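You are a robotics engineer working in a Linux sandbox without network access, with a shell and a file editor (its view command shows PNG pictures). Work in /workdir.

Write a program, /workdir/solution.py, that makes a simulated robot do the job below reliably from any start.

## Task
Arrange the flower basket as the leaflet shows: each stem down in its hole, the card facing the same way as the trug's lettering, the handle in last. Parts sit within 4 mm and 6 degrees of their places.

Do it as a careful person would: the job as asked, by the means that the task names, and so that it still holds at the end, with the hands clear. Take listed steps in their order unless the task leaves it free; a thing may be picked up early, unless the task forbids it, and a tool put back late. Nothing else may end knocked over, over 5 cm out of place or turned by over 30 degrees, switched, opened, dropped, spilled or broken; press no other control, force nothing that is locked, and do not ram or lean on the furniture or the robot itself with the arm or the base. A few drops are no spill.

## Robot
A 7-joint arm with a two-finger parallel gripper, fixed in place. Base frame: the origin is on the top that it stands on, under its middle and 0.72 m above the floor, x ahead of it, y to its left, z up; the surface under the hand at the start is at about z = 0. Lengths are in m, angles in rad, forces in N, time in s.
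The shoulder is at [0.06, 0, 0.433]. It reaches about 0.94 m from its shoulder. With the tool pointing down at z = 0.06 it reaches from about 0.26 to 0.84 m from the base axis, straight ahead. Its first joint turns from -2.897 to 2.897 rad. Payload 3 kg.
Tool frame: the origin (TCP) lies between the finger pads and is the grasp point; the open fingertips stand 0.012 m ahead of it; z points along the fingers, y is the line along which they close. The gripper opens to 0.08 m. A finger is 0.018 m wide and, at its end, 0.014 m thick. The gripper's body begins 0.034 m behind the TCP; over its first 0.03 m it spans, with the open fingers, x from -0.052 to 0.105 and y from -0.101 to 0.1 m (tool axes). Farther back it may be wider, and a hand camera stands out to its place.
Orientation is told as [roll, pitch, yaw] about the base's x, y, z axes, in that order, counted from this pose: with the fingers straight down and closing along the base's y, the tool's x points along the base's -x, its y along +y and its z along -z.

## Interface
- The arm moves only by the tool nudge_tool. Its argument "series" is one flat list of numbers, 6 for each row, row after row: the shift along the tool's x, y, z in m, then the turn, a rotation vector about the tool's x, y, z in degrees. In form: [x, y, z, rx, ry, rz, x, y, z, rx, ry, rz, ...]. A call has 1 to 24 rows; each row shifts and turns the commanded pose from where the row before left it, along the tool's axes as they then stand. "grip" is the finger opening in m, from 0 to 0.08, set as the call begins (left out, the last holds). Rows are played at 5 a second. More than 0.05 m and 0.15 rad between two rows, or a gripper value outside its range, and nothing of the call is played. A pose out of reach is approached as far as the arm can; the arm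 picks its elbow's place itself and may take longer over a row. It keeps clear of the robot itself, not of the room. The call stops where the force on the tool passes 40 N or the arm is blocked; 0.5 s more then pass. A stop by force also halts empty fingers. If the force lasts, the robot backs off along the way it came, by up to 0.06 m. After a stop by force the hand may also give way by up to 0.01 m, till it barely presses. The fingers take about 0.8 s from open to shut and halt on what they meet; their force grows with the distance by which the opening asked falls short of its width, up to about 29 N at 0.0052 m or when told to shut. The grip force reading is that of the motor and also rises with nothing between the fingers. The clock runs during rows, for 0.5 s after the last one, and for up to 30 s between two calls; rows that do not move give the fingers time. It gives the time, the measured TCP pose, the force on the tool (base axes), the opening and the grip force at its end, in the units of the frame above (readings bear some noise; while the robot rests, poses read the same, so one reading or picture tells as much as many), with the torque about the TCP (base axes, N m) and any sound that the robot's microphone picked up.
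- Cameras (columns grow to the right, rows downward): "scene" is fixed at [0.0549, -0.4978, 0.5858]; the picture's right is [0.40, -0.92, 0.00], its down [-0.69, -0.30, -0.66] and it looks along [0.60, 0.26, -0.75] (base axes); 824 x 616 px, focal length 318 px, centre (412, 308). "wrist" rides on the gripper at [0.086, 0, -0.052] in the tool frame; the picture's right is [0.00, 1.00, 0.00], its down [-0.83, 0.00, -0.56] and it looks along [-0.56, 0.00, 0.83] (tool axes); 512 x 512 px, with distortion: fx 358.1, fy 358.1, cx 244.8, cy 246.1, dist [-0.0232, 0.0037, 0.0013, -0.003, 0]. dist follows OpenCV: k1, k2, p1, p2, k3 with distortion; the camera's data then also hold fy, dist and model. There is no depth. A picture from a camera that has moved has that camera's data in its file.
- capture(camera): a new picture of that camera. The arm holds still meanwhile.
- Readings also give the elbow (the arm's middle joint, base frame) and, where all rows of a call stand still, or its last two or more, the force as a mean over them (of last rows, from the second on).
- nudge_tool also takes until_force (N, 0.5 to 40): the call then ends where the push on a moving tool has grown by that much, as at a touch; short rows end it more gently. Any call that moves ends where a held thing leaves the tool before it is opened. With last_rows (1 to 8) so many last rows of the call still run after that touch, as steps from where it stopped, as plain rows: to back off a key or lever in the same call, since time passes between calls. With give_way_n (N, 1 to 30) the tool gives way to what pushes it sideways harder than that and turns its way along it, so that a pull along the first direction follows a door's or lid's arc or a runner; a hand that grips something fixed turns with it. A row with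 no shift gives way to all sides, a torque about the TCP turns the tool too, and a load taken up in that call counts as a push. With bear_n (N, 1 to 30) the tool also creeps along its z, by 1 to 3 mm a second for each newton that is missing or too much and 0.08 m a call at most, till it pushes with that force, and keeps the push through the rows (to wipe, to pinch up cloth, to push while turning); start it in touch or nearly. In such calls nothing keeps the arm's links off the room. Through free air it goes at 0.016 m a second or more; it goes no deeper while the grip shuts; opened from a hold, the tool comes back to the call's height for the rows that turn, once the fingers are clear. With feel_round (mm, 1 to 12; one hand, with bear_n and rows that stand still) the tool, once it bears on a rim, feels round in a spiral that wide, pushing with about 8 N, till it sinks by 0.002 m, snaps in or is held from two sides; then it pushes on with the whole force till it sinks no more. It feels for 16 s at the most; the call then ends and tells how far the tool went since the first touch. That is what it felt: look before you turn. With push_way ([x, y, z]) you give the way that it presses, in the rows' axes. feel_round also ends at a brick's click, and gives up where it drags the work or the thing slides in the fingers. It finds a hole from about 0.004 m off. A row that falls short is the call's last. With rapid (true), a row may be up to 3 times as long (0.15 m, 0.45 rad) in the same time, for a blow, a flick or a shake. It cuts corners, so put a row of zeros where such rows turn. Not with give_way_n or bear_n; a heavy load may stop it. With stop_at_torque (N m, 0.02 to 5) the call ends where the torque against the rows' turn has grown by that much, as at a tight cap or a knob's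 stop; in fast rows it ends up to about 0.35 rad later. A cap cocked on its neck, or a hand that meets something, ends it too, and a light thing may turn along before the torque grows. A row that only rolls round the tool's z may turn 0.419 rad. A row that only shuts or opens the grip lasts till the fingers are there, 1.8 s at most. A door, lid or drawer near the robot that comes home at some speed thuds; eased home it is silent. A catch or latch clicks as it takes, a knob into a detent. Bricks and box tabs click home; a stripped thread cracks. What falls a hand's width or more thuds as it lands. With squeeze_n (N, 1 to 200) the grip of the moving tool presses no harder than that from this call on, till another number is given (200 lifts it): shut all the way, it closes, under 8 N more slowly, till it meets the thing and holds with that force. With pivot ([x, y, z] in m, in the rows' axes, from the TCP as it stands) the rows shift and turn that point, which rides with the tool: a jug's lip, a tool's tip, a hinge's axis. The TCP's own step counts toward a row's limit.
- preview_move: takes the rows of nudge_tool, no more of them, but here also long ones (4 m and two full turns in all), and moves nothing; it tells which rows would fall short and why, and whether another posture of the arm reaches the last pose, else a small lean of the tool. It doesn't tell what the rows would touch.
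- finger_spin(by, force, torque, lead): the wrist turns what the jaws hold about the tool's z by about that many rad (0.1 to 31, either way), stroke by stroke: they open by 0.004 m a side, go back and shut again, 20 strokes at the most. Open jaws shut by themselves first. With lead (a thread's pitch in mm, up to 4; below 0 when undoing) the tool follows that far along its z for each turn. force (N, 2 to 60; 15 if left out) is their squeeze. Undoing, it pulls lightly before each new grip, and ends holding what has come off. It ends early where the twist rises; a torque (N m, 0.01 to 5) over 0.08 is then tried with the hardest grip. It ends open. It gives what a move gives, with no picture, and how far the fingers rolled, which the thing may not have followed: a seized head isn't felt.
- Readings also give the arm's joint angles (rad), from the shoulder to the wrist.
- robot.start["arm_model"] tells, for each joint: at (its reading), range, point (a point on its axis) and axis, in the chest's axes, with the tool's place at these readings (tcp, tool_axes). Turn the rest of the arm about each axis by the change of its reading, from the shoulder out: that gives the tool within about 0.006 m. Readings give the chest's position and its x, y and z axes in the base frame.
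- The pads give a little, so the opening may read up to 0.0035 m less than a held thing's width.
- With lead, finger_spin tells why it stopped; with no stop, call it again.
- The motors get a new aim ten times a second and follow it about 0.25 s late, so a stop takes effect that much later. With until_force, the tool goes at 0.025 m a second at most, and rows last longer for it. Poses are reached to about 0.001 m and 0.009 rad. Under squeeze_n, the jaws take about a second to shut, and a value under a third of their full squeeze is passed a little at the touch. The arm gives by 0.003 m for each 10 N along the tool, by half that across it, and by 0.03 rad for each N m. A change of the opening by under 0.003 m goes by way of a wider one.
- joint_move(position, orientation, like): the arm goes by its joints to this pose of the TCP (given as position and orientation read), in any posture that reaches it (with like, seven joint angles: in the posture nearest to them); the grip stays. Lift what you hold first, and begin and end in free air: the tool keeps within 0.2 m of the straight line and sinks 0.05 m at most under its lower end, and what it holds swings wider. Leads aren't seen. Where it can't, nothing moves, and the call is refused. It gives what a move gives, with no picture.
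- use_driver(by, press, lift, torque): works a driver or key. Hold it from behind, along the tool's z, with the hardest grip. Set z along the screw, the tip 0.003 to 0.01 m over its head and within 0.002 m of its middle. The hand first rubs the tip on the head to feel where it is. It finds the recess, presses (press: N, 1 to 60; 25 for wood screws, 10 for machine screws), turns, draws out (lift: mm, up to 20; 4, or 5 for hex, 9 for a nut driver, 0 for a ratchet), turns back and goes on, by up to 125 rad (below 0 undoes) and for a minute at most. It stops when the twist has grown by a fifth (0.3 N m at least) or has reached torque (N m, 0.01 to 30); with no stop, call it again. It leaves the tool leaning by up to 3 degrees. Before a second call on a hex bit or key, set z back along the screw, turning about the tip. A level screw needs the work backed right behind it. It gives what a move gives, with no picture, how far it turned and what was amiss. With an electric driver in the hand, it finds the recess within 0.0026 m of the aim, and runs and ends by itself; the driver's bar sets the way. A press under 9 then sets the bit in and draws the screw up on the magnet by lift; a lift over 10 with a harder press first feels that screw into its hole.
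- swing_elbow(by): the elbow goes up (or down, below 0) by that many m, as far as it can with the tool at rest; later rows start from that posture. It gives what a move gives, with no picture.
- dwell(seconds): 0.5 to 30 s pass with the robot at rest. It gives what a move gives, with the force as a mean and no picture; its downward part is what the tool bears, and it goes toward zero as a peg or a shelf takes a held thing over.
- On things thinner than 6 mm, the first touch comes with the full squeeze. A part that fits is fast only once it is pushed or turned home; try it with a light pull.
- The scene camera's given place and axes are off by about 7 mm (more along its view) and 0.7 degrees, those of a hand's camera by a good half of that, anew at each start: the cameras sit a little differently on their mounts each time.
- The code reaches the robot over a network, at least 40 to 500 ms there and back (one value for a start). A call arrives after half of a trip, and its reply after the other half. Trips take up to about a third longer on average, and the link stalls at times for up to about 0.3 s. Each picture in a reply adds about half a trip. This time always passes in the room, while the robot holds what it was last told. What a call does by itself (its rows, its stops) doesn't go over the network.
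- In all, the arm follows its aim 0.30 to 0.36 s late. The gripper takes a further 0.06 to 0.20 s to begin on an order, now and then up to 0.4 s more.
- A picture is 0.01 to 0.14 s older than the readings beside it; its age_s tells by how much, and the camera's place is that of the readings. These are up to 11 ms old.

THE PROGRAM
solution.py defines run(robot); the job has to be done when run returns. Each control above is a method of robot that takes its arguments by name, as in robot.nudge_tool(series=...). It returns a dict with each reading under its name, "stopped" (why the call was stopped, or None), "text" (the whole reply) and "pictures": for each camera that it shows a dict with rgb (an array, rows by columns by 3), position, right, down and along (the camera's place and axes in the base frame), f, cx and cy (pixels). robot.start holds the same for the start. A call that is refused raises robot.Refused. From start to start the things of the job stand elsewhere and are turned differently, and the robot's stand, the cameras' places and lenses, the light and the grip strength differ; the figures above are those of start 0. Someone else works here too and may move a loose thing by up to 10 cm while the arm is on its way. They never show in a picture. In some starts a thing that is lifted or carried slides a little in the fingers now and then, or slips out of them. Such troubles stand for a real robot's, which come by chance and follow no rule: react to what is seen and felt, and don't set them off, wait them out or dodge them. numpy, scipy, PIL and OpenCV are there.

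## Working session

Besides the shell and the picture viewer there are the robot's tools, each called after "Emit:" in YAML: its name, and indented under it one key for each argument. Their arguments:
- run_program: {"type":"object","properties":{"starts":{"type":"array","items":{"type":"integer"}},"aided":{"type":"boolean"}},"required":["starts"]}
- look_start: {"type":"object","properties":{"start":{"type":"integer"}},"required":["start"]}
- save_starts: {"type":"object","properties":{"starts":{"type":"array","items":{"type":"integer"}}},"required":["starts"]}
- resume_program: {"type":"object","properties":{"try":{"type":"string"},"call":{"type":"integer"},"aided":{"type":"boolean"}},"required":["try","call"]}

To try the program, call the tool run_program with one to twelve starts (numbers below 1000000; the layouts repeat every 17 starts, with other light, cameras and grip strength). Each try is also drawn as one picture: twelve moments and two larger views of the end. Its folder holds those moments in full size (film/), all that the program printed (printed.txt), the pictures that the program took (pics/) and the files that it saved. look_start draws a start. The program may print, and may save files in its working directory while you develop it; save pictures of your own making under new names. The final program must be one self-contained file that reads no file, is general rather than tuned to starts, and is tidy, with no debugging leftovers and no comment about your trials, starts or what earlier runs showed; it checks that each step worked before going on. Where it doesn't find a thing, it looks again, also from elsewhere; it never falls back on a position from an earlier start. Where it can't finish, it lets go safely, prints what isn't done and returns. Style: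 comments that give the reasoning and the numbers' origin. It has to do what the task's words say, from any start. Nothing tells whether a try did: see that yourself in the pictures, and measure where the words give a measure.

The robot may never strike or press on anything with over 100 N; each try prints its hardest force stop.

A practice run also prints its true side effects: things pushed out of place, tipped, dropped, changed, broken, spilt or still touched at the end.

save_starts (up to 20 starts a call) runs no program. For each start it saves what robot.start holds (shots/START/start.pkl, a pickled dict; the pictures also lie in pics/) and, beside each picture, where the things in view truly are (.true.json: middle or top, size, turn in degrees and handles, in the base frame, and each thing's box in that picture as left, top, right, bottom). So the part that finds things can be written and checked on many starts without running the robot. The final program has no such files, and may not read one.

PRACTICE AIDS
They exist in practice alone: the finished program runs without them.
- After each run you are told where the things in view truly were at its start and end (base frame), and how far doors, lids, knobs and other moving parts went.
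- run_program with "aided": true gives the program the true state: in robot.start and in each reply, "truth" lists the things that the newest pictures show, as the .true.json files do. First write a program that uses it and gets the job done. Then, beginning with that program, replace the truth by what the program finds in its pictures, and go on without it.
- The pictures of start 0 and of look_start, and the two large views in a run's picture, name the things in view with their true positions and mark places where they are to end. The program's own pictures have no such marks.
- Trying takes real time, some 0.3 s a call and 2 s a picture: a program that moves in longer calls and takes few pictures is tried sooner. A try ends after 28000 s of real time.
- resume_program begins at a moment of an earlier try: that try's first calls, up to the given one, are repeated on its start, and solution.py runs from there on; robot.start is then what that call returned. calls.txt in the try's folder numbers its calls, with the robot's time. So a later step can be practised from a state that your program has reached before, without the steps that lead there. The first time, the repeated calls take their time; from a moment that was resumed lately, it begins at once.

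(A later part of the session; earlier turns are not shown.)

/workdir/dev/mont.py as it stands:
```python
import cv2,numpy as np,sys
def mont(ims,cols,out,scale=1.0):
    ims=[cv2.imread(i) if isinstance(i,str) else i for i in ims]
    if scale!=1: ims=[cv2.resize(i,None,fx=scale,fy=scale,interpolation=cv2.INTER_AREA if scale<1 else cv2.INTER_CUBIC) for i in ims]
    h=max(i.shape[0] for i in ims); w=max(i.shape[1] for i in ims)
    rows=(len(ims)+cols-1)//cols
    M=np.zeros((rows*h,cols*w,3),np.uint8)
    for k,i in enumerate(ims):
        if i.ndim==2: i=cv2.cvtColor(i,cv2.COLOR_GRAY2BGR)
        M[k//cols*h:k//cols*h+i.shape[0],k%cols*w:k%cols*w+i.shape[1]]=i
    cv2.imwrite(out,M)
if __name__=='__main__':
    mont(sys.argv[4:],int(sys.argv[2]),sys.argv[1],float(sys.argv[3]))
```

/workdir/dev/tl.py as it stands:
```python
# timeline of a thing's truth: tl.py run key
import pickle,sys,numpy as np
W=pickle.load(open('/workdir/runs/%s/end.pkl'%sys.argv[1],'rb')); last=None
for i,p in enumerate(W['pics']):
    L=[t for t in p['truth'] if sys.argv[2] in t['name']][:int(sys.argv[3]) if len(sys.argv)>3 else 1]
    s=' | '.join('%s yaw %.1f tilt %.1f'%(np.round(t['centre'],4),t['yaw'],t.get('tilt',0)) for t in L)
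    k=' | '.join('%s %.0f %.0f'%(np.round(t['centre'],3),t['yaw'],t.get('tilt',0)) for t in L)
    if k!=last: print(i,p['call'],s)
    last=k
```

```bash
cd /workdir; cat parts/80_world.py; python3 dev/tl.py 031_start6 brick | head
```

```text
# ---------------------------------------------------------------------------------------------
# The world: finding the things, and keeping track of them.
# ---------------------------------------------------------------------------------------------

FLOWERS = (SUNFLOWER, DAISY, DAISY, RED_ROSE, RED_ROSE, PINK_ROSE, PINK_ROSE, LAVENDER, LAVENDER)
PARTS = (BRICK, HANDLE, CARD, *FLOWERS)
CARRIERS = (TRUG, RACK, BOARD, BRICK)
HOMES = {HANDLE: (0, 0.07, BOARD_TOP), CARD: (0, 0.023, BOARD_TOP)}  # on the handle board
ARM_REACH = 1.0    # nothing farther from the base than this can be picked up
NEAR = 0.38        # a picture from within this shows a thing to about 1 mm


def note(*words):
    pass


def off_stand(places):
    return (norm(places) < ARM_REACH + 0.1) & (Obstacles([STAND]).point_gap(places) > 0)


class World:
    """What is known of the room and of the things in it, and the looking that finds it out."""

    def __init__(self, arm, eyes):
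        self.arm, self.eyes = arm, eyes
        self.things, self.walls = [], Shape()
        self.held = None    # the thing in the hand, which is not among the others
        self.tight = False  # whether the hand is to get into a tight corner
        self.unseen = 0.27  # how high things not yet found may be: at first, the leaflet

    def all_of(self, *kinds):
        return [thing for thing in self.things if thing.kind in kinds]

    def one(self, kind):
        if not self.all_of(kind):
            raise Trouble(f"the {kind.name} was not found")
        return self.all_of(kind)[0]

    def home(self, kind):
        """The frame of the handle or the card in its blocks."""
        return self.one(BOARD).frame @ pose(HOMES[kind])

    def sockets(self, kind):
        """The places at which a kind of thing stands when it is down in a block, the trug or the brick."""
        places = [self.home(kind)[:3, 3]] if kind in HOMES else []
        if kind is HANDLE:
            return places + [carry(self.one(TRUG).frame, HANDLE_SEAT * UP)]
        return places + [place for brick in self.all_of(BRICK) * (kind is not BRICK)
                         for place in carry(brick.frame, HOLES - HOLE_DEPTH * UP)]

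    def obstacles(self, *without):
        return Obstacles([slab(0), self.walls] + self.screens(*without).shapes, self.tight)

    def vacant(self, *without):
        """A test for places that are over the table and in no known thing."""
        things, walls = self.screens(*without), Obstacles([self.walls])
        anchors = np.array([thing.anchor for thing in self.things if thing not in without])
        # The room's walls are drawn inward to be safe, so a thing may seem to be a little in one.
        return lambda places: (norm(places) < ARM_REACH) & (things.point_gap(places + 0.005 * UP) > 0.003) \
            & (walls.point_gap(places * (1, 1, 0)) > -0.03) & (norm(places[:, None] - anchors).min(1) > 0.016)

    # -- Looking -------------------------------------------------------------------------------

    def screens(self, *without):
        """What may stand between the camera and a thing."""
        return Obstacles([STAND] + [thing.shape() for thing in self.things if thing not in without])

    def look(self, target, directions, costs, distances):
        return self.eyes.look(target, directions, costs, distances, self.obstacles(), self.unseen)

    def sweep(self, cells, views, distance):
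        """Looks till the cells of GROUND have each been seen from so many directions."""
        spots = GROUND[::3, ::3][cells[::3, ::3]] + 0.015 * UP
        spots = spots[(norm(spots) < ARM_REACH) & (Obstacles([STAND]).point_gap(spots) > 0.02)]
        nearness = np.exp(-0.5 * (norm(spots[:, None] - spots) / (0.22 * distance)) ** 2)
        hopeless, directions = np.zeros(len(spots), bool), cone(0, 0.25, 0.5, 0.7)

        def lacking():
            count, first = np.zeros(len(spots)), np.zeros((len(spots), 3))
            for picture in self.eyes.pictures:
                way = picture.eye - spots
                new = picture.shows(picture.pixels(spots)) & (norm(way) < 1.45 * distance) \
                    & (unit(way)[:, 2] > 0.6) & ((unit(way) * first).sum(1) < 0.95)
                first[new & (count == 0)] = unit(way)[new & (count == 0)]
                count += new
            return np.maximum(views - count, 0) * ~hopeless, first

        lack, first = lacking()
        while (nearness @ lack).max(initial=0) > 5:
            best = (nearness @ lack * (lack > 0)).argmax()
            costs = 0.8 * (1 - directions[:, 2]) + 2 * (directions @ first[best] > 0.9)
            costs += 3 * self.screens().hides(spots[best] + directions, spots[best][None])[:, 0]
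            self.look(spots[best], directions, costs, distance * np.array([1, 1.15, 1.3]))
            before, (lack, first) = lack, lacking()
            note("sweep", spots[best], before.sum(), lack.sum())
            if nearness[best] @ lack > 0.7 * nearness[best] @ before:
                hopeless |= nearness[best] > 0.4
                lack[hopeless] = 0

    def near_views(self, thing, count=2):
        """Pictures of a thing from near and from different sides; it takes those that are lacking."""
        middle, screens, points = thing.middle, self.screens(thing), thing.points
        probes = carry(thing.frame, np.concatenate([inner for _, inner, _ in thing.kind.marks])[::2])

        def awkward(directions):
            own = directions @ thing.frame[:3, :3]
            return own ** 2 @ thing.kind.end_on + 0.5 * (thing.kind is CARD) * own[:, 1] + 0.8 * (1 - directions[:, 2]) \
                + 4 * screens.hides(middle + 0.3 * directions, probes).mean(1)

        def repeated(directions, pictures):
            """A stem's slant shows only in views from different sides of it."""
            axis = thing.frame[:3, 2] * (thing.kind in FLOWERS)
            off_axis = np.eye(3) - 0.7 * np.outer(axis, axis)
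            return sum((ramp(unit(directions @ off_axis) @ unit(off_axis @ (each.eye - middle)), 0.85, 0.12)
                        for each in pictures), 0)

        directions, views = cone(0, 0.3, 0.55, 0.8, 1.0), []
        costs = awkward(directions)
        for picture in showing(self.eyes.pictures, middle, NEAR):
            direction = unit(picture.eye - middle)
            if awkward(direction[None]) < costs.min() + 0.5 and repeated(direction, views) < 0.5 \
                    and picture.shows(picture.pixels(points)).mean() > 0.9:
                views.append(picture)
        for _ in range(count - len(views)):
            picture = self.look(middle, directions, costs + 3 * repeated(directions, views), (0.26, 0.31, 0.37))
            views += [picture] if picture else []
        return views

    # -- Finding -------------------------------------------------------------------------------

    def fit(self, thing, pictures, doubts, reaches, pivot=None):
        """Fits a thing's outline, by default about its anchor, knowing what boxes may hide it."""
        boxes = Obstacles(Shape(other.shape().boxes) for other in self.things if other is not thing)
        pivot = pose(thing.kind.anchor[1]) if pivot is None else pivot
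        return fit_outlines([Fit(thing, pictures, doubts, pivot, boxes)], reaches)[0]

    def stances(self, kind, frame):
        """How a thing that is roughly at a frame may stand or lie: each a frame and its doubts."""
        (x, y, z), yaw = carry(frame, kind.anchor[1]), yaw_of(frame)
        if kind in FLOWERS and abs(frame[2, 2]) < 0.45:
            head, floors = carry(frame, np.mean(kind.drum[:2]) * UP), (0, BOARD_TOP)
            frames = [lying(kind, head, np.arctan2(frame[1, 2], frame[0, 2]), floor, tip_floor)
                      for floor in floors for tip_floor in floors + (None,) * (kind in ROSES)]
            return [(each, (0.0004, 0.01, 0.01, 0.15, 0.005, 0.01)) for each in frames
                    if abs(carry(each, kind.anchor[1])[2] - z) < 0.006 and abs(each - frame)[2, 3] < 0.009]
        if frame[2, 2] < 0.7:
            return []
        places = [place for place in self.sockets(kind) if norm(place + kind.anchor[1] - (x, y, z)) < 0.02]
        if places or kind in HOMES:
            return [(pose(place, spin(yaw * UP)), IN_SOCKET) for place in places]
        if kind in FLOWERS:
            return [(flat_pose(x, y, yaw, BOARD_TOP), (0.005, 0.005, 0.0002, 0.03, 0.03, 0.01))]
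        return [(flat_pose(x, y, yaw, z), FLAT) for z in (0, BOARD_TOP, TRUG_FLOOR)]

    def settle(self, thing, views):
        """Sets a thing's frame to what fits some near pictures best: the frame that it has, or
        one that a search close by comes up with. Tells whether that fits well."""
        kind, before, vacant = thing.kind, thing.frame, self.vacant(thing)
        found = search(kind, views, lambda places: vacant(places) & (norm(places - thing.anchor) < 0.05))
        frames = [before] + [each.frame for _, each in found[:2]]
        frames = [frame if frame[:3, 0] @ before[:3, 0] > 0 else frame @ HALF_TURN for frame in frames]
        trials = []

        def attempt(frame, doubts, pivot, bonus):
            thing.frame = frame
            match = self.fit(thing, views, doubts, REACHES[2:] if kind.anchor[2] else REACHES, pivot)
            fit = score(kind, thing.frame, views)
            trials.append(((match.found - 0.3) * match.in_view + 0.2 * fit + bonus, match.found, fit, doubts, thing.frame))

        for frame in frames:
            attempt(frame, LOOSE, None, 0)
        # Two pictures fix a height or a tilt less well than a hole or the table does, so a
        # stance wins a tie; and what is upright at a socket can only be standing in it.
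        for frame in before, max(trials, key=lambda trial: trial[0])[-1]:
            for stance, doubts in self.stances(kind, frame):
                attempt(stance, doubts, np.eye(4), 0.3 if doubts is IN_SOCKET else 0.08)
        _, found, fit, doubts, thing.frame = max(trials, key=lambda trial: trial[0])
        note("settle", thing, len(views), fit, found, np.round([t[0] for t in trials], 2))
        # Real things show over half of their outline; look-alikes in the prints under a third.
        if doubts is IN_SOCKET:
            return found > 0.35 and self.present(thing, views)
        return found > 0.45 and fit > 0.25 and not (kind is CARD and thing.frame[2, 2] > 0.9)

    def confirm(self, thing):
        """Looks at a thing from near, and sets its frame; tells whether it is there."""
        for _ in range(2):
            views, before = self.near_views(thing), Thing(thing.kind, thing.frame)
            good = len(views) > 1 and self.settle(thing, views)
            # The views were chosen for the first guess; if that was far off, choose again.
            if not good or norm(before.anchor - thing.anchor) < 0.03 and before.frame[:3, 2] @ thing.frame[:3, 2] > 0.8:
                break
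        return good and (thing.kind is not CARD or self.read(thing))

    def read(self, thing):
        """Settles which side of a thing its writing is on, looking at it squarely if need be."""
        directions, screens = cone(0, 0.3, 0.55, 0.8, 1.0, 1.15), self.screens(thing)
        for side in (1, -1):
            if tell_front(thing, self.eyes.pictures, screens):
                return True
            hidden = screens.hides(thing.anchor + directions, thing.anchor[None])[:, 0]
            self.look(thing.anchor, directions, 4 * (side * directions @ thing.frame[:3, 1] + hidden), (0.24, 0.3))
        return tell_front(thing, self.eyes.pictures, screens)

    def missing(self):
        """The kinds of the basket's parts whose places are not known, one for each part."""
        known = Counter(thing.kind for thing in self.things + [self.held] if thing)
        return list((Counter(PARTS) - known).elements())

    def find(self, kind):
        """Searches the pictures so far for the missing things of a kind."""
        guesses = [(1, Thing(kind, self.home(kind)))] if kind in HOMES else []
        guesses += search(kind, self.eyes.pictures, self.vacant())
        # What slips out over a hole may drop into it, and then only its top part shows.
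        frames = pose(np.reshape(self.sockets(kind), (-1, 1, 3)), yaws(15, 180)).reshape(-1, 4, 4)
        frames = frames[self.vacant()(carry(frames, kind.anchor[1]))]
        if len(frames):
            fits = score(replace(kind, marks=kind.marks[:1]), frames, self.eyes.pictures)
            guesses.append((fits.max() + 0.1, Thing(kind, frames[fits.argmax()])))
        guesses.sort(key=lambda guess: -guess[0])
        note("guesses", kind.name, *[fit for fit, _ in guesses])
        for fit, guess in guesses[:5]:
            if kind in self.missing() and fit > 0.3 and self.vacant()(guess.anchor[None])[0] \
                    and self.confirm(guess) and self.vacant()(guess.anchor[None])[0]:
                self.things.append(guess)

    def around(self, points, margin):
        """The cells of GROUND within a margin of some points, and inside the room."""
        ground = GROUND + 0.015 * UP
        near = np.min([norm(ground[..., :2] - point[:2]) for point in points], 0) < margin
        return near & (Obstacles([self.walls]).point_gap(ground) > -0.02)

    # -- The first survey ----------------------------------------------------------------------

    def survey(self):
        self._find_room()
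        self._calibrate()
        self._find_parts()

    def _find_room(self):
        """From high up and from over the things only, finds the big things and the walls."""
        hand = carry(self.arm.tool, lattice((-0.06, 0.11), (-0.104, 0.104), 0))
        inside = np.concatenate([hand, 0.25 * heading(np.arange(12) * np.pi / 6)])
        ground = np.zeros(GROUND.shape[:2], bool)
        # The arm hides part of the table from the scene camera, so that looks again each round.
        for turn, margin in enumerate((3, 12, 24, 40)):
            scene = self.eyes.overview()
            ground |= coloured_ground(scene)
            self.walls = fence(np.concatenate([GROUND[ground], inside]))
            self.sweep(cv2.dilate(ground.astype(np.uint8), disc(margin)) > 0, 1, 0.48)
            if turn and self._place_big_things():
                corners = np.concatenate([thing.points for thing in self.things])
                self.walls = room(self.one(LEAFLET).frame, corners, self.eyes.pictures + [scene])
                return
        raise Trouble("the trug, the boards and the leaflet were not all found")

    def _big_things(self, find, count, level):
        """The best few things that a search finds. If too few of them score over a level, it first
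        looks at those of the likeliest ones that no picture shows whole."""
        pictures, found, directions = self.eyes.pictures, find(), cone(0, 0.25, 0.5, 0.7)
        if sum(fit > level for fit, _ in found) < count:
            for fit, thing in found[:count + 1]:
                marks = carry(thing.frame, np.concatenate([points for _, *both in thing.kind.marks for points in both]))
                if fit > 0.2 and max(each.shows(each.pixels(marks)).mean() for each in pictures) < 0.95:
                    self.look(thing.anchor, directions, 0.8 * (1 - directions[:, 2]), (0.48, 0.55, 0.62))
            found = find()
        things = [thing for fit, thing in found[:count] if fit > level]
        for thing in things:
            self.fit(thing, showing(pictures, thing.points)[:6], FLAT, (0.015, 0.008, 0.004))
        note("big", *things, *[fit for fit, _ in found])
        return things

    def _place_big_things(self):
        """Tells whether the trug, both boards and the leaflet are all found. Seen whole, each
        scores over 0.75; a blue tray next door scores up to 0.65 as a trug."""
        pictures, self.things = self.eyes.pictures, []
        self.things += self._big_things(lambda: search(TRUG, pictures, off_stand), 1, 0.72)
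        boards = self._big_things(lambda: search(RACK, pictures, off_stand), 2, 0.6)
        self.things += [board for board in boards if tell_board(board, pictures) > 0.15]
        if not all(self.all_of(kind) for kind in (TRUG, RACK, BOARD)):
            return False
        others = np.array([thing.middle for thing in self.things] + [np.zeros(3)])
        self.things += self._big_things(lambda: search_leaflet(pictures, others), 1, 0.5)
        return bool(self.all_of(LEAFLET))

    def _calibrate(self):
        """The trug's sharp edges, seen from all round, show how the camera sits on the hand."""
        trug = self.one(TRUG)
        # Till they are seen, the handle and the card are taken to stand in their blocks, where
        # they are most in the way. Of the rest, a lavender in the rack is highest.
        self.things += [Thing(kind, self.home(kind)) for kind in HOMES]
        self.unseen, directions = 0.16, cone(0, 0.25, 0.5, 0.75, 0.95)
        hidden = self.screens(trug).hides(trug.anchor + directions, trug.points).mean(1)
        for wish in unit([(0, -1, 1), (0, 0, 1), (0, 1, 1), (1, 0, 1.5), (-1, 0, 1.5)]):
            costs = 6 * (1 - directions @ trug.frame[:3, :3] @ wish) + 3 * hidden
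            self.look(trug.anchor, directions, costs, (0.28, 0.34))
        match, = fit_outlines([Fit(trug, showing(self.eyes.pictures, trug.anchor), FLAT)], REACHES, self.eyes.wrist)
        note("calibrated", trug, match.found, self.eyes.wrist.error[:3, 3], turn_of(self.eyes.wrist.error[:3, :3]))
        if match.found < 0.4 or not self.read(trug):
            raise Trouble("the trug and its lettering could not be made out")

    def _find_parts(self):
        """From afar a board may be 2 cm off, so each is found again once it has been seen from near."""
        rack, board = self.one(RACK), self.one(BOARD)
        for each in rack, board:
            self.follow(each)
        for thing in self.all_of(*HOMES):
            self.near_views(thing)
        self.follow(board)
        for thing in self.all_of(*HOMES):
            if not self.confirm(thing):
                self.things.remove(thing)
        middles = np.vstack([points for thing in self.all_of(TRUG, RACK) for points in (thing.points, thing.middle)])
        self.sweep(self.around(middles, 0.13), 2, 0.36)
        self.follow(rack)
        self._find_missing(middles, (0.13, 0.25, 0.45))

    def _find_missing(self, points, margins):
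        """Searches ever farther round some points till all the basket's parts are known."""
        for margin in margins:
            if not self.missing():
                break
            self.sweep(self.around(points, margin), 2, 0.36)
            for kind in dict.fromkeys(self.missing()):
                self.find(kind)
        self.unseen = 0.08

    # -- Keeping track -------------------------------------------------------------------------

    def riders(self, base):
        """The things that stand or lie on another."""
        half, back = base.kind.shape.boxes[0][1], inverse(base.frame)
        places = [(thing, carry(back, thing.frame[:3, 3])) for thing in self.things]
        return [thing for thing, at in places if at[2] > 0.005 and (np.abs(at[:2]) < half[:2]).all()]

    def move(self, thing, frame):
        change = frame @ inverse(thing.frame)
        for each in [thing] + (self.riders(thing) if thing.kind in CARRIERS else []):
            each.frame = change @ each.frame

    def in_trug(self, thing):
        x, y, z = carry(inverse(self.one(TRUG).frame), thing.frame[:3, 3])
        return thing.upright and abs(x) < 0.1 and abs(y) < 0.03 and 0.005 < z < 0.06

    def present(self, thing, pictures):
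        """Whether a thing's colour is at its place, as far as some pictures show that."""
        points, screens = carry(thing.frame, thing.kind.marks[0][1]), self.screens(thing)
        fits = []
        for picture in pictures:
            pixels = picture.pixels(points)
            pixels = pixels[picture.shows(pixels) & ~screens.hides(picture.eye[None], points)[0]]
            fits += list(sum(picture.sample(picture.mask(colour), pixels) for colour in thing.kind.anchor[0]))
        note("present", thing, len(fits), len(points), np.mean(fits or [0]))
        # A daisy's petals, the most open of all, cover about half of their ring.
        return len(fits) < len(points) / 2 or np.mean(fits) > 0.2

    def stays(self, thing, pictures):
        """Whether some pictures show a thing at its place, or too little to say otherwise. Its
        frame takes up a small change."""
        if thing.kind in FLOWERS and self.in_trug(thing):
            return self.present(thing, pictures)  # its green stem does not show against the brick
        if thing.kind in CARRIERS:
            doubts, pivot = (0.001, 0.001, 1e-5, 1e-5, 1e-5, 0.015), np.eye(4)
        elif thing.upright:  # in a hole it can only lean and turn
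            doubts, pivot = (0.0005, 0.0005, 0.0005, 0.02, 0.02, 0.05), np.eye(4)
        else:
            doubts = (0.002, 0.002, 0.0005, 0.01, 0.01, 0.04)
            pivot = inverse(thing.frame) @ pose(thing.anchor)
        seen = Thing(thing.kind, thing.frame)
        match, = fit_outlines([Fit(seen, pictures, doubts, pivot, self.screens(thing))], REACHES[2:])
        # The handle's bar sways by 12 mm in the play of its holes.
        near = norm(seen.points - thing.points).max() < (0.016 if thing.kind is HANDLE else 0.008)
        note("stays", thing, seen, len(pictures), *match, near)
        if match.found > 0.4 and near:
            self.move(thing, seen.frame)
        # Among flowers the card's outline is hard to follow, and it has little room to move.
        if thing.kind is CARD and self.in_trug(thing) and any(map(self.in_trug, self.all_of(*FLOWERS))):
            return match.found > 0.17 or match.in_view < 0.15 or self.present(thing, pictures)
        # Where a thing has gone, up to 12 % of its outline finds an edge by chance; of the card's a third.
        return match.found > (0.35 if thing.kind is CARD else 0.17) and near or match.in_view < 0.15

    def follow(self, thing):
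        """Finds a trug or a board anew near its place, and takes along what is on it."""
        found = search(thing.kind, self.eyes.pictures, lambda at: (norm(at - thing.anchor) < 0.16) & off_stand(at))
        guesses = [Thing(thing.kind, thing.frame)] + [guess for _, guess in found[:2]]
        views = showing(self.eyes.pictures, thing.anchor)[:6]
        fits = [fit_outlines([Fit(guess, views, FLAT)], REACHES)[0].found for guess in guesses]
        frame = guesses[np.argmax(fits)].frame
        note("follow", thing, *guesses, *fits)
        self.move(thing, frame if frame[:3, 0] @ thing.frame[:3, 0] > 0 else frame @ HALF_TURN)

    def review(self, place):
        """Looks afresh round a place where something was amiss, and finds what has moved or fallen."""
        self.eyes.pictures.clear()
        self.unseen = 0.22  # the handle's height
        self.sweep(self.around(place[None], 0.16), 2, 0.38)
        for thing in sorted(self.things, key=lambda each: CARRIERS.index(each.kind) if each.kind in CARRIERS else 9):
            views = showing(self.eyes.pictures, thing.anchor, 0.55)[:4]
            if thing.kind is not LEAFLET and norm((thing.middle - place)[:2]) < 0.25 and len(views) > 1 \
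                    and not self.stays(thing, views) \
                    and not (self.in_trug(thing) and self.stays(thing, self.near_views(thing))):
                if thing.kind in PARTS:
                    self.things.remove(thing)
                else:
                    self.follow(thing)
        self.unseen = 0.22 if HANDLE in self.missing() else 0.16
        self._find_missing(place[None], (0.16, 0.3, 0.5))
0 8 [ 0.424 -0.157  0.029] yaw 54.0 tilt 0.0
1 16 [ 0.321 -0.097  0.129] yaw 42.0 tilt 0.0
2 19 [ 0.337 -0.08   0.174] yaw 42.0 tilt 0.0
3 22 [ 0.328 -0.088  0.095] yaw 41.0 tilt 0.0
4 69 [ 0.325 -0.142  0.358] yaw 28.0 tilt 27.0
5 72 [ 0.279 -0.065  0.361] yaw 31.0 tilt 34.0
6 75 [0.46  0.025 0.375] yaw 23.0 tilt 38.0
7 78 [ 0.279 -0.156  0.376] yaw 23.0 tilt 38.0
8 81 [ 0.371 -0.141  0.145] yaw 41.0 tilt 15.0
9 84 [ 0.322 -0.161  0.146] yaw 41.0 tilt 15.0
```

```bash
cd /workdir; cat parts/72_search.py parts/82_basket.py
```

```text
# ---------------------------------------------------------------------------------------------
# Searching pictures for a kind of thing.
# ---------------------------------------------------------------------------------------------


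def evidence(pictures, colour, points):
    """How well points fit a colour, over the pictures that show them; near ones count more."""
    total, count = np.zeros(points.shape[:-1]), np.zeros(points.shape[:-1])
    for picture in pictures:
        pixels = picture.pixels(points)
        weight = picture.sample(picture.clear, pixels) * np.minimum(picture.scale(points) / 700, 2)
        total += weight * picture.sample(picture.mask(colour), pixels)
        count += weight
    # What one picture alone shows is less sure than what several agree on.
    return (total + 0.05) / (count + 0.25)


def score(kind, frames, pictures):
    """Near 1 for a pose that fits the pictures well; near 0 if any of the marks does not."""
    total = 1.0
    for colour, inner, outer in kind.marks:
        fit = evidence(pictures, colour, carry(frames, np.concatenate([inner, outer])))
        spilt = fit[..., len(inner):].sum(-1) / max(len(outer), 1)
        total *= np.maximum(fit[..., :len(inner)].mean(-1) - spilt, 0) + 0.02
    return total ** (1 / len(kind.marks))


def showing(pictures, points, within=0.9):
    """The pictures that have a point, or any of several, in view: nearest first."""
    middle = np.reshape(points, (-1, 3)).mean(0)
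    near = [each for each in pictures if each.shows(each.pixels(points)).any() and norm(each.eye - middle) < within]
    return sorted(near, key=lambda each: norm(each.eye - middle))


def climb(kind, frame, pictures):
    """The best pose near a frame and its score, by random trials in ever smaller steps."""
    chance, anchor = np.random.default_rng(0), pose(kind.anchor[1])
    steps = (0.003,) * 3 + (0.06,) * 3 if kind.anchor[2] else (0.006, 0.006, 0, 0, 0, 0.04)
    for size in (1, 1, 0.7, 0.5, 0.35, 0.25):
        trials = chance.normal(size=(120, 6)) * steps * size
        trials[0] = 0
        frames = frame @ anchor @ pose(trials[:, :3], spin(trials[:, 3:])) @ inverse(anchor)
        scores = score(kind, frames, pictures)
        frame = frames[scores.argmax()]
    return scores.max(), frame


def blob_seeds(kind, pictures, possible):
    """Places where several pictures agree on a patch of the anchor's colour and size."""
    colours, anchor, radius = kind.anchor
    heights, found = np.arange(0.005, anchor[2] + 0.06, 0.005), [np.zeros((0, 3))]
    for picture, colour in itertools.product(pictures, colours):
        patches = cv2.morphologyEx(picture.mask(colour) & picture.clear, cv2.MORPH_CLOSE, disc(2))
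        _, _, stats, middles = cv2.connectedComponentsWithStats((patches > 127).astype(np.uint8))
        for area, ray in zip(stats[1:, 4], picture.rays(middles[1:])):
            if ray[2] < -0.3 and area > 12:
                places = picture.eye + ray * ((heights - picture.eye[2]) / ray[2])[:, None]
                size = area / (np.pi * (radius * picture.scale(places)) ** 2)
                found.append(places[(size > 0.04) & (size < 5)])
    places = np.concatenate(found)
    places = places[possible(places)]
    probes = places[:, None] + np.concatenate([0.3 * radius * cone(1.5, count=4), 2.2 * radius * cone(1.5, count=8)])
    fit = sum(evidence(pictures, colour, probes) for colour in colours)
    # Something of the same colour may lie close by on one side.
    return best_apart(places, fit[:, :4].mean(1) - np.sort(fit[:, 4:])[:, :6].mean(1), 0.2, 0.022, 14)


def best_apart(places, scores, level, apart, most):
    """The best-scoring places, no two of them nearer than apart."""
    chosen, scores = [], scores.copy()
    while len(chosen) < most and scores.max(initial=0) > level:
        chosen.append(places[scores.argmax()])
        scores[norm(places - chosen[-1]) < apart] = 0
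    return chosen


def search(kind, pictures, possible):
    """Things of a kind that the pictures show, each with its score, best first."""
    colours, anchor, radius = kind.anchor
    if radius:
        groups = [seed[None] for seed in blob_seeds(kind, pictures, possible)]
    else:
        # A big thing stands flat: try it on every second cell that has its colour on it or next to it.
        places = GROUND + anchor[2] * UP
        coloured = ndimage.binary_dilation(sum(evidence(pictures, colour, places) for colour in colours) > 0.5)
        places = places[::2, ::2][coloured[::2, ::2]]
        places = places[possible(places)]
        if not len(places):
            return []
        rough = replace(kind, marks=[(colour, inner[::2], outer[::2]) for colour, inner, outer in kind.marks])
        scores = np.max([score(rough, pose(places - turn @ anchor, turn), pictures)
                         for turn in kind.turns[::2]], 0)
        groups = [places[norm(places - seed) < 0.03] for seed in best_apart(places, scores, 0.2, 0.06, 5)]
    found = []
    for places in groups:
        near = showing(pictures, places[0] if radius else places[0] + 0.1 * cone(np.pi / 2))[:6]
        frames = pose(places[:, None] - kind.turns @ anchor, kind.turns).reshape(-1, 4, 4)
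        frames = frames[frames[:, 2, 3] > -0.006]
        if near and len(frames):
            fit, frame = climb(kind, frames[score(kind, frames, near).argmax()], near)
            found.append((fit, Thing(kind, frame)))
    chosen = []
    for fit, thing in sorted(found, key=lambda each: -each[0]):
        if all(norm(thing.anchor - other.anchor) > 1.5 * (radius or 0.08) for _, other in chosen):
            chosen.append((fit, thing))
    return chosen


def search_leaflet(pictures, others):
    """The leaflet's likeliest pose and its score. It has the other things just in front of it, the
    first of them within 0.5 m. Only its margin is blank, so it takes every cell to find it."""
    near = GROUND[norm(GROUND - others[0]) < 0.5]
    places = near[evidence(pictures, "pale", near + 0.01 * UP) > 0.3]
    frames = pose(places[:, None], LEAFLET.turns).reshape(-1, 4, 4)
    frames = frames[(carry(inverse(frames), others)[..., 1] < 0).all(1)]
    if not len(frames):
        return []
    fit, frame = climb(LEAFLET, frames[score(LEAFLET, frames, pictures).argmax()], pictures)
    return [(fit, Thing(LEAFLET, frame))]


def tell_board(board, pictures):
    """Settles which board it is and which way round: rails and blocks are of a redder wood."""
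    grid = lattice(np.linspace(-0.13, 0.13, 27), np.linspace(-0.09, 0.09, 37), 0.032)
    red, count = np.zeros(len(grid)), np.full(len(grid), 1e-6)
    for picture in showing(pictures, board.frame[:3, 3], 0.65):
        pixels = picture.pixels(carry(board.frame, grid))
        r, g, b = picture.sample(picture.balanced(), pixels).T
        weight = picture.shows(pixels) * picture.sample(picture.mask("wood"), pixels)
        red += weight * np.clip((r - g) / np.maximum(r - b, 1e-3), 0, 1)
        count += weight
    seen = count > 0.5
    red = red[seen] / count[seen] - np.mean(red[seen] / count[seen])
    fits = []
    for kind, turn in itertools.product((RACK, BOARD), (np.eye(4), HALF_TURN)):
        raised = Obstacles([Thing(kind, turn).shape()]).point_gap(grid[seen]) < 0
        fits.append((unit(red) @ unit(raised - raised.mean()), kind, board.frame @ turn))
    fit, board.kind, board.frame = max(fits, key=lambda each: each[0])
    return fit


def inked(kind, colours):
    """How surely the colours along a kind's line of writing (steps x rows x 3) show it: -0.5 to 1."""
    if kind is CARD:
        # Its print is more purple than its paper by 10 % or more; its back is even within 3 %.
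        paper, ink = np.percentile(np.log(colours + 0.02) @ (0.5, -1, 0.5), (40, 92))
        return np.clip((ink - paper - 0.06) / 0.04, -0.5, 1)
    # From step to step along the trug's letters the red changes by 7 % or more, on its back by
    # under 3 %. Glare washes the red out last; where it has, a side that looks blank tells nothing.
    red = colours[..., 0]
    change = np.median(np.abs(np.diff(np.log(red + 0.1), axis=0)).max(1))
    return np.clip((change - 0.045) / 0.03, -0.5 * (np.median(red) < 0.85), 1)


def tell_front(thing, pictures, screens):
    """Turns a thing's frame so that its writing is on the -y side, if the pictures settle that;
    tells whether they do. It takes 550 pixels to the metre to show the writing."""
    votes = 0
    for sign, frame in ((1, thing.frame), (-1, thing.frame @ HALF_TURN)):
        points = carry(frame, thing.kind.writing)
        for picture in pictures:
            pixels = picture.pixels(points)
            facing = -frame[:3, 1] @ unit(picture.eye - points[0]) * picture.scale(points[0])
            if facing > 550 and picture.shows(pixels).all() and screens.hides(picture.eye[None], points).mean() < 0.1:
                colours = picture.sample(cv2.GaussianBlur(picture.rgb, (0, 0), 0.7), pixels)
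                votes += sign * inked(thing.kind, colours.reshape(-1, 5, 3))
    note("front", thing, votes)
    if votes < -0.4:
        thing.frame = thing.frame @ HALF_TURN
    return abs(votes) > 0.4


# ---------------------------------------------------------------------------------------------
# The basket: the leaflet's steps, and whether they are done.
# ---------------------------------------------------------------------------------------------

# A part's place in the trug's frame; how deep it sits there; how far off the middle it still
# goes in, and how far off it still lands on the chamfer; and the push (N) that tells a landing.
Slot = namedtuple("Slot", "name kind place depth play chamfer push")
STEMS = (CARD, *FLOWERS)


def hole(kind, column, row):
    name = f"{kind.name} in hole {column + 3} of the {'back' if row > 0 else 'front'} row"
    place = (column * HOLE_PITCH, row * HOLE_ROW, TRUG_FLOOR + BRICK_TOP - HOLE_DEPTH)
    # A soft head gives way in the fingers, so that its stem slides in from farther off.
    return Slot(name, kind, place, HOLE_DEPTH, 0.0012 if kind is CARD else 0.0025, 0.0042, 5)


# The leaflet: the brick; red, pink, card, pink, red in front; lavender, daisy, sunflower, daisy,
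# lavender behind; the handle. Within a row, what is lower or more hemmed in goes first.
STEPS = (Slot("brick in the trug", BRICK, (0, 0, TRUG_FLOOR), 0.038, 0.0016, 0.0028, 5),
         hole(CARD, 0, -1), hole(PINK_ROSE, -1, -1), hole(PINK_ROSE, 1, -1),
         hole(RED_ROSE, -2, -1), hole(RED_ROSE, 2, -1),
         hole(DAISY, -1, 1), hole(DAISY, 1, 1), hole(SUNFLOWER, 0, 1),
         hole(LAVENDER, -2, 1), hole(LAVENDER, 2, 1),
         Slot("handle in the trug", HANDLE, (0, 0, HANDLE_SEAT), 0.028, 0.0012, 0.004, 6))
# Where the card and the handle can be stood up to be taken anew.
IN_BLOCK = {kind: Slot(f"{kind.name} in its block", kind, place, HOLE_DEPTH, 0.0012, 0.004, 5)
            for kind, place in HOMES.items()}
STANDS = {CARD: [STEPS[1]._replace(name="card in its hole, facing any way"), IN_BLOCK[CARD]], HANDLE: [IN_BLOCK[HANDLE]]}


class Basket:
    def __init__(self, world):
        self.world = world

    def goal(self, slot):
        """A part's frame when it is home. The brick has some play, so its holes go by itself."""
        if slot in IN_BLOCK.values():
            return self.world.home(slot.kind)
        trug = self.world.one(TRUG).frame
        brick = self.filling(STEPS[0]) if slot.kind in STEMS else None
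        if not brick:
            return trug @ pose(slot.place)
        frame = brick.frame if brick.frame[:3, 0] @ trug[:3, 0] > 0 else brick.frame @ HALF_TURN
        return pose(carry(frame, slot.place - TRUG_FLOOR * UP), trug[:3, :3])

    def goals(self, slot):
        """Frames at which the fingers may let go of a part, and their costs. A stem that is 10 mm
        into its hole drops home by itself, which leaves the hand more room; the card could turn."""
        goal = self.goal(slot)
        frames = goal @ pose(rotation=yaws(15)) if slot in STANDS[CARD] else twins(slot.kind, goal)
        shorts = {0: 0, 0.007: 0.15, 0.014: 0.4} if slot.kind in FLOWERS or slot in STANDS[CARD] else {0: 0}
        return (np.concatenate([shifted(frames, short * UP) for short in shorts]),
                np.repeat(list(shorts.values()), len(frames)))

    def filling(self, slot):
        """The thing that is home in a slot, or None. The task allows 4 mm and 6 degrees. A flower
        is judged by its head: in its hole it leans by 4 degrees at most, or 10 mm."""
        goal = self.goal(slot)
        for thing in self.world.all_of(slot.kind):
            if slot.kind in FLOWERS:
                home = thing.upright and norm((thing.anchor - Thing(slot.kind, goal).anchor) * (0.5, 0.5, 1)) < 0.006
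            else:
                length, angle = gap_between(thing.frame, twins(slot.kind, goal))
                home = length[0] < 0.004 and angle.min() < np.radians(5.5)
            if home:
                return thing
        return None

    def undone(self):
        return [slot for slot in STEPS if not self.filling(slot)]

    def loose(self, *kinds):
        home = [self.filling(slot) for slot in STEPS]
        return [thing for thing in self.world.all_of(*kinds) if thing not in home]

    def to_come(self, before=None):
        """The shapes of the parts that are still to be set in, up to a slot."""
        return [Thing(slot.kind, self.goal(slot)).shape()
                for slot in itertools.takewhile(lambda slot: slot is not before, self.undone())]

    def stays(self, pictures):
        """Whether the trug and its brick are where they were; small changes are taken up."""
        world = self.world
        return all(world.stays(thing, pictures) for thing in (world.one(TRUG), self.filling(STEPS[0])) if thing)

    def _measure_turn(self, card):
        """Whatever brushes the card turns it in its hole. Several views tell that to about 1 degree."""
        views, screens = showing(self.world.eyes.pictures, card.anchor, NEAR)[:5], self.world.screens(card)
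        guesses = [Thing(CARD, card.frame @ pose(rotation=spin(turn * UP))) for turn in (0, -0.5, 0.5, -1, 1)]
        fits = [fit_outlines([Fit(guess, views, IN_SOCKET, screens=screens)], REACHES[2:])[0].found - 0.1 * (index > 0)
                for index, guess in enumerate(guesses)]
        note("card turn", guesses[np.argmax(fits)], len(views), *fits)
        if len(views) > 1 and max(fits) > 0.35:
            card.frame = guesses[np.argmax(fits)].frame

    def inspect(self, *things):
        """Looks at parts that have been set in, and measures those that have a way to face."""
        world, place = self.world, self.world.one(TRUG).anchor
        all_views = [world.near_views(thing, 1 if thing.kind in FLOWERS else 2) for thing in things]
        if not self.stays(showing(world.eyes.pictures, place)[:4]):
            raise Mishap("the trug is no longer where it was", place)
        for thing, views in zip(things, all_views):
            if thing.kind is CARD:
                self._measure_turn(thing)
            if not world.stays(thing, views):
                world.things.remove(thing)
                raise Mishap(f"the {thing.kind.name} is not in its place", thing.anchor)
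            if thing.kind is CARD and len(things) == 1:  # later the flowers hide its print
                tell_front(thing, views, world.screens(thing))
```

```bash
cd /workdir; grep -h "stays <brick" runs/0{2,3}*/log.txt | sed -E 's/.*> //' | awk '$1==1{print $2, $3}' | sort -n | head -30 | tr '\n' ';'; echo; grep -h "stays <brick" runs/0{2,3}*/log.txt | sed -E 's/.*> //' | awk '$1==1' | wc -l; sed -n 95,223p parts/65_things.py
```

```text
0 1;0.0645 0.403;0.154 0.464;0.204 0.412;0.219 0.413;0.242 0.403;0.253 0.617;0.286 0.364;0.286 0.409;0.289 0.366;0.317 0.387;0.329 0.474;0.356 0.565;0.356 0.656;0.367 1;0.373 0.435;0.377 0.344;0.38 0.34;0.38 0.45;0.386 0.656;0.389 0.348;0.391 0.322;0.4 0.387;0.408 0.318;0.421 0.494;0.431 0.419;0.431 0.419;0.435 0.4;0.449 0.426;0.455 0.426;
340
    return [box(np.eye(4), low, high) for low, high in spans]


def yaws(step, whole=360):
    return spin(np.radians(np.arange(0, whole, step))[:, None] * UP)


def leaning(step):
    """The ways in which a flat thing may stand, lie, or lean on something."""
    return np.concatenate([yaws(step, 180)] + [yaws(step) @ spin((tilt, 0, 0)) for tilt in np.radians((25, 48, 70, 90))])


STEM = 0.002

# The trug: origin under its middle, x along it, the lettering on its -y side.
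TRUG_SPAN = (-0.1255, -0.0375, 0), (0.1255, 0.0375, 0.05)
TRUG = Kind("trug", [Part("blue", corners(*TRUG_SPAN))], Shape(solid(TRUG_SPAN)),
            [("blue", rim(0.118, 0.031, 0.048), rim(0.15, 0.062, 0.04))],
            (("blue", "green"), (0, 0, 0.045), None), yaws(6, 180),
            writing=lattice(np.linspace(-0.05, 0.05, 51), -0.0375, np.linspace(0.022, 0.03, 5)))
TRUG_FLOOR, HANDLE_SEAT = 0.012, 0.022

# The brick: origin under its middle, x along it; five holes in each of two rows.
BRICK_SPAN = (-0.1, -0.027, 0), (0.1, 0.027, 0.058)
BRICK = Kind("brick", [Part("green", corners(*BRICK_SPAN, 0.0012))], Shape(solid(BRICK_SPAN)),
             [("green", rim(0.092, 0.02, 0.05), rim(0.125, 0.052, 0.045))],
             (("green",), (0, 0, 0.05), None), yaws(6, 180))
BRICK_TOP, HOLE_PITCH, HOLE_ROW, HOLE_DEPTH = 0.058, 0.04, 0.016, 0.028
HOLES = lattice(HOLE_PITCH * np.arange(-2, 3), (-HOLE_ROW, HOLE_ROW), BRICK_TOP)

# The two boards: origin under the middle; the flowers' one has three rails, the other three blocks.
BOARD_TOP = 0.008
BOARD_SPAN = (-0.145, -0.1, 0), (0.145, 0.1, BOARD_TOP)
RAILS = [((-half, y - 0.012, 0), (half, y + 0.012, 0.034))
         for half, y in ((0.117, -0.06), (0.117, 0.01), (0.062, 0.075))]
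BLOCKS = [((x - 0.013, y - 0.013, 0), (x + 0.013, y + 0.013, 0.036))
          for x, y in ((-0.113, 0.07), (0.113, 0.07), (0, 0.023))]
RACK, BOARD = (Kind(name, [Part("wood", corners(*BOARD_SPAN), 0.008)], Shape(solid(BOARD_SPAN, *on_it)),
                    [("wood", rim(0.135, 0.09, 0.008), rim(0.165, 0.12, 0.008))],
                    (("wood", "green"), (0, 0, 0.008), None), yaws(6, 180))
               for name, on_it in (("flower board", RAILS), ("handle board", BLOCKS)))

# The leaflet: origin under the middle of its front foot, y toward the wall. It leans back.
LEAFLET_LEAN, LEAFLET_HALF, LEAFLET_HEIGHT, LEAFLET_DEPTH = 0.468, 0.21, 0.297, 0.193
SHEET, _ALONG = pose(rotation=spin((-LEAFLET_LEAN, 0, 0))), np.linspace(-0.2, 0.2, 12)
LEAFLET = Kind(
    "leaflet", [Part("pale", carry(SHEET, lattice((-LEAFLET_HALF, LEAFLET_HALF), 0, (0, LEAFLET_HEIGHT))), 0.008)],
    Shape([box(SHEET, (-LEAFLET_HALF, -0.003, 0), (LEAFLET_HALF, 0.1, LEAFLET_HEIGHT + 0.003))]),
    [("pale", carry(SHEET, lattice(_ALONG, 0, 0.01)), lattice(_ALONG, -0.015, 0)),
     *[("pale", *(carry(SHEET, lattice(side * x, 0, (0.015, 0.035, 0.055, 0.075))) for x in (0.198, 0.235)))
       for side in (-1, 1)]],
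    (("pale",), (0, 0.006, 0.012), None), yaws(2))

# The handle: origin between the tips of its legs, x along its bar, z up.
LEG_X, BAR_Z, CANE, WRAP, WRAP_HALF, BEND = 0.113, 0.195, 0.005, 0.0072, 0.035, 0.06
_ANGLES = np.linspace(0, np.pi / 2, 7)
_HALF_ARCH = np.array([(LEG_X, 0, 0.028), (LEG_X, 0, 0.08), *np.column_stack(
    [LEG_X - BEND + BEND * np.cos(_ANGLES), 0 * _ANGLES, BAR_Z - BEND + BEND * np.sin(_ANGLES)]),
    (WRAP_HALF, 0, BAR_Z)])
CANES = [(a * (side, 1, 1), b * (side, 1, 1)) for side in (-1, 1) for a, b in zip(_HALF_ARCH, _HALF_ARCH[1:])]
TIPS = [(np.array((x, 0, 0)), np.array((x, 0, 0.028))) for x in (-LEG_X, LEG_X)]
_WRAP = (-WRAP_HALF, 0, BAR_Z), (WRAP_HALF, 0, BAR_Z)
HANDLE = Kind(
    "handle", [Part("purple", tube(*_WRAP, WRAP), 0.002)] + [Part("wood", tube(a, b, CANE)) for a, b in CANES],
    Shape(balls=np.concatenate([rod(*_WRAP, WRAP)] + [rod(a, b, CANE + 0.001) for a, b in CANES + TIPS])),
    [("purple", lattice(np.linspace(-0.03, 0.03, 7), 0, BAR_Z),
      np.concatenate([lattice((-0.048, 0.048), 0, BAR_Z), lattice(0, (-0.02, 0.02), BAR_Z)])),
     ("wood", np.array([(a + b) / 2 for a, b in CANES]), lattice((-0.14, 0.14), 0, (0.1, 0.17)))],
    (("purple",), (0, 0, BAR_Z), 0.018), leaning(3), end_on=(1.5, 0, 1.5))

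# The card: origin at the tip of its pick, z up, the print on its -y side.
CARD_SPAN = (-0.02, -0.0026, 0.0455), (0.02, 0, 0.074)
CARD = Kind(
    "card", [Part("card", corners(*CARD_SPAN), 0.002), Part("wood", stem(45.5), 0.003)],
    Shape(solid(CARD_SPAN), rod((0, 0, STEM), (0, 0, 0.045), STEM)),
    [("card", lattice((-0.016, -0.009, 0.009, 0.016), -0.0013, (0.048, 0.06, 0.07)),
      np.concatenate([lattice((-0.028, 0.028), 0, (0.05, 0.068)), lattice((-0.012, 0.012), 0, (0.034, 0.084))])),
     ("pick", lattice(0, 0, (0.01, 0.02, 0.03, 0.038)), np.zeros((0, 3)))],
    (("card",), (0, 0, 0.06), 0.017), leaning(6), end_on=(1.5, 0, 2),
    writing=lattice(np.linspace(-0.012, 0.012, 13), -0.0013, (0.052, 0.055, 0.062, 0.065, 0.068)))

# Flowers: origin at the stem's tip, z toward the head. A search tries 1500 even directions.
_RISE = np.linspace(-0.9999, 0.9999, 1500)
_AXES = heading(np.arange(1500) * 2.39996) * np.sqrt(1 - _RISE[:, None] ** 2) + _RISE[:, None] * UP
ANY_AXIS = spin(unit(np.cross(UP, _AXES)) * np.arccos(_RISE)[:, None])


def flower(name, colours, calyx, head, drum):
    """A flower from the (z, radius) profiles of its calyx and its head, in mm. To the touch the
    head is a drum, given as (from z, to z, radius)."""
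    neck, (widest, radius) = calyx[0][0], max(head, key=lambda ring: ring[1])
    middle = (head[0][0] + head[-1][0]) / 2
    parts = [Part("green", stem(neck), 0.002),
             Part(colours[0], lathe(*head), 0.002, 0.15), Part("green", lathe(*calyx), 0.002, 0.15)]
    along = np.linspace(3, calyx[-1][0], 12)
    inner = [(z, 0.7 * r) for z, r in head[1:] if r > 0.6 * radius]
    marks = [(colours[0], lathe(*inner, count=6), lathe((widest, 1.4 * radius + 6), count=8)),
             ("green", lattice(0, 0, along / 1000), lathe((along[3], 12), (along[6], 12), count=5))]
    balls = [rod((0, 0, STEM), (0, 0, neck / 1000), STEM)]
    low, high, wide = drum
    for z, r in calyx + [(z, wide) for z in np.linspace(low + 3, high - 3, (high - low) // 6)]:
        ring = lathe((z, max(r - 3, 0)), count=int(max(1, 1.3 * (r - 3))))
        balls.append(np.column_stack([ring, np.full(len(ring), 0.003)]))
    return Kind(name, parts, Shape(balls=np.concatenate(balls)), marks,
                (colours, (0, 0, middle / 1000), max(radius, 14) / 1000), ANY_AXIS, end_on=(0, 0, 2),
                drum=np.array(drum) / 1000)


_ROSE = ([(46.5, 4), (51, 7)], [(52.5, 8), (56, 12), (60, 14.5), (66, 14), (69.5, 10.3), (71, 4)],
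         (54, 72, 15))
RED_ROSE, PINK_ROSE = flower("red rose", ("red",), *_ROSE), flower("pink rose", ("pink",), *_ROSE)
DAISY = flower("daisy", ("pale", "yellow"), [(86.5, 4.5), (93, 7)],
               [(94, 5), (97, 13), (102, 19.5), (105, 18)], (95, 108, 20))
SUNFLOWER = flower("sunflower", ("yellow",), [(120.5, 4.5), (127, 7)],
                   [(128, 7), (131, 17), (136, 26.3), (138.5, 25)], (129, 142, 27))
LAVENDER = flower("lavender", ("purple",), [(87, 2.1), (89, 2.1)],
                  [(89, 3), (93, 7.4), (103, 7.1), (112, 6.7), (121, 6.1), (130, 5.3), (138, 4.6),
                   (142.5, 2.5)], (90, 145, 7))
ROSES = (RED_ROSE, PINK_ROSE)


def lying(kind, point, yaw, floor=0.0, tip_floor=0.0):
    """A flower that lies with its head at a point and its stem trailing behind a heading; its x
    points down. With no floor for the tip it balances level on its head, as roses do."""
    low, high, radius = kind.drum
    rise = 0 if tip_floor is None else np.arctan((floor + radius - tip_floor - STEM) / (low - STEM))
    rotation = spin(yaw * UP) @ spin((0, np.pi / 2 - rise, 0))
    head = (point[0], point[1], floor + radius * np.cos(rise) + (high - low) / 2 * np.sin(rise))
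    return pose(head, rotation) @ pose((0, 0, -(low + high) / 2))
```

```bash
cd /workdir; ls runs/031_start7 runs/031_start7/pics | head -30; cat dev/lib.py | head -80
```

```text
runs/031_start7:
calls.txt
end.pkl
film
film.png
log.txt
pics
printed.txt
solution.py

runs/031_start7/pics:
000_scene.json
000_scene.png
000_wrist.json
000_wrist.png
011_wrist.json
011_wrist.png
030_wrist.json
030_wrist.png
034_wrist.json
034_wrist.png
050_wrist.json
050_wrist.png
054_wrist.json
054_wrist.png
072_wrist.json
072_wrist.png
089_wrist.json
089_wrist.png
100_wrist.json
import glob,pickle,json,sys,os,time
sys.path.insert(0,'/workdir/dev')
from mont import mont
for f in sorted(glob.glob('/workdir/parts/*.py')): exec(compile(open(f).read(),f,'exec'))
np.set_printoptions(suppress=True,linewidth=200,precision=4)
def blank_fingers(picture, tool, width):
    for middle, half, _ in zip(*hand_boxes(width, body=False)): picture.blank(carry(tool, corners(middle - half, middle + half)))
def start_of(i): return pickle.load(open(f'/workdir/shots/{i}/start.pkl','rb'))
DATA={int(d.split('start')[1].split('/')[0]):d for d in sorted(glob.glob('/workdir/runs/00[89]_start*/data.pkl'))}
def load(i):
    S=pickle.load(open(DATA[i],'rb')); w=Camera(); pics=[]; T=[]
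    for s in S:
        s['data']['rgb']=cv2.imdecode(s['data']['rgb'],1)
        if s['cam']=='wrist':
            p=Picture(s['data'],w); p.tool=s['tool']; p.width=s['width']; p.tag=s['tag']; p.joints=s['joints']; blank_fingers(p,p.tool,p.width); pics.append(p)
        for t in s['truth']:
            if not any(t['name']==u['name'] and norm(np.subtract(t['centre'],u['centre']))<0.004 for u in T): T.append(t)
    return pics,T
def tframe(T,name):
    t=[t for t in T if name in t['name']][0]; return flat_pose(*t['centre'][:2],np.radians(t['yaw']),t['foot_top_z'][0])
def bgr(p): return np.ascontiguousarray(p.rgb[...,::-1])
def crop(im,c,r,z=1):
    M=np.array([[z,0,r*z-c[0]*z],[0,z,r*z-c[1]*z]],float); return cv2.warpAffine(im,M,(int(2*r*z),int(2*r*z)),flags=cv2.INTER_CUBIC)
def cload(i):
    pics,T=load(i); pics[0].camera.error=pickle.load(open('/workdir/dev/cal.pkl','rb'))[i]; return pics,T
def rect(p,frame,u,v,xr,yr,res,grid=0.01,gain=1.0):
    """plane through frame's origin spanned by local axes u,v"""
    X,Y=np.meshgrid(np.arange(xr[0],xr[1],res),np.arange(yr[1],yr[0],-res))
    P=carry(frame,X[...,None]*np.array(u,float)+Y[...,None]*np.array(v,float))
    im=cv2.remap(bgr(p),p.pixels(P).astype(np.float32),None,cv2.INTER_CUBIC)
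    im=np.clip(im*gain,0,255).astype(np.uint8)
    if grid:
        for x in np.arange(np.ceil(xr[0]/grid),xr[1]/grid):
            c=int(round((x*grid-xr[0])/res)); cv2.line(im,(c,0),(c,5),(0,255,255))
            if x%2==0: cv2.putText(im,'%d'%round(x*grid*1000),(c-10,15),0,0.3,(0,255,255))
            for y in np.arange(np.ceil(yr[0]/grid),yr[1]/grid):
                r=int(round((yr[1]-y*grid)/res)); im[min(r,im.shape[0]-1),min(c,im.shape[1]-1)]=(0,255,255)
        for y in np.arange(np.ceil(yr[0]/grid),yr[1]/grid):
            r=int(round((yr[1]-y*grid)/res)); cv2.line(im,(0,r),(5,r),(0,255,255))
            if y%2==0: cv2.putText(im,'%d'%round(y*grid*1000),(6,r+3),0,0.3,(0,255,255))
    return im
KN={'trug':TRUG,'brick':BRICK,'flower board':RACK,'handle board':BOARD,'leaflet':LEAFLET,'cane':HANDLE,'card':CARD,'red':RED_ROSE,'pink':PINK_ROSE,'daisy':DAISY,'sunfl':SUNFLOWER,'laven':LAVENDER}
MID={'trug':(0,0,.025),'brick':(0,0,.029),'flower board':(0,0,.017),'handle board':(0,0,.018),'leaflet':(0,.0965,.133),'cane':(0,0,.101),'card':(0,0,.037),'red':(0,0,.036),'pink':(0,0,.036),'daisy':(0,0,.054),'sunfl':(0,0,.071),'laven':(0,0,.0725)}
def terr(T,n,th):
    c=carry(th.frame,MID[n]); L=[t for t in T if n in t['name'] or ('board' in n and 'board' in t['name'])]
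    if not L: return None,None
    t=min(L,key=lambda t:norm(c-t['centre'])); return c-t['centre'],t
PAL={'blue':(255,100,0),'green':(0,200,0),'wood':(40,90,140),'yellow':(0,255,255),'purple':(255,0,160),'pink':(200,150,255),'red':(0,0,255),'pale':(255,255,255)}
def maskim(p):
    im=np.zeros(p.rgb.shape,np.float32)
    for k,c in PAL.items():
        m=p.mask(k)[...,None]/255.; im=im*(1-m)+m*np.array(c)
    return (im*(p.clear[...,None]>0)).astype(np.uint8)
def draw(im,p,th,col=(0,255,255)):
    pts,_,_=outline(th.kind.parts,th.frame,p)
    for x,y in p.pixels(pts):
        if 0<=x<im.shape[1]-1 and 0<=y<im.shape[0]-1: im[int(round(y)),int(round(x))]=col
    return im
KINDS={k.name:k for k in KN.values()}
def rload(d,name='world.pkl'):
    d=d if '/' in d else '/workdir/runs/'+d
    W=pickle.load(open(d+'/'+name,'rb')); cam=Camera(); cam.error=W['error']; cam.balance=W['balance']; pics=[]
    files=sorted(glob.glob(d+'/pics/*_wrist.png'),key=lambda f:int(os.path.basename(f).split('_')[0]))
    for m,f in zip(W['pics'],files[1:]):
        j=json.load(open(f[:-3]+'json')); j['rgb']=cv2.imread(f)[...,::-1]
        p=Picture(j,cam); p.__dict__.update(m); blank_fingers(p,p.tool,p.width); pics.append(p)
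    W['things']=[Thing(KINDS[n],f) for n,f in W['things']]
    return pics,W
def zoom(p,th,size=250,margin=1.25,mask=False,gain=1.0,col=(0,255,255),pts=None):
    px=p.pixels(th.points if pts is None else pts); c=(px.min(0)+px.max(0))/2; r=min(max((px.max(0)-px.min(0)).max()/2*margin,15),300); z=size/2/r
    M=np.array([[z,0,size/2-c[0]*z],[0,z,size/2-c[1]*z]]); im=cv2.warpAffine(maskim(p) if mask else np.clip(bgr(p)*gain,0,255).astype(np.uint8),M,(size,size),flags=cv2.INTER_CUBIC)
    q=p.pixels(outline(th.kind.parts,th.frame,p)[0])@M[:,:2].T+M[:,2]
    for x,y in q: cv2.circle(im,(int(round(x)),int(round(y))),0,col,-1)
    cv2.putText(im,str(getattr(p,'call','')),(2,12),0,0.4,(255,255,255))
    return im
class FakeEyes: pass
def rworld(run,name='world.pkl'):
    pics,W=rload(run,name); st=start_of(int(run.split('start')[1])%17)
    class R: start=st
    arm=Arm(R); arm.joints=W['joints']; arm.tool=arm.aim=arm.chain.forward(arm.joints[None])[0]
```

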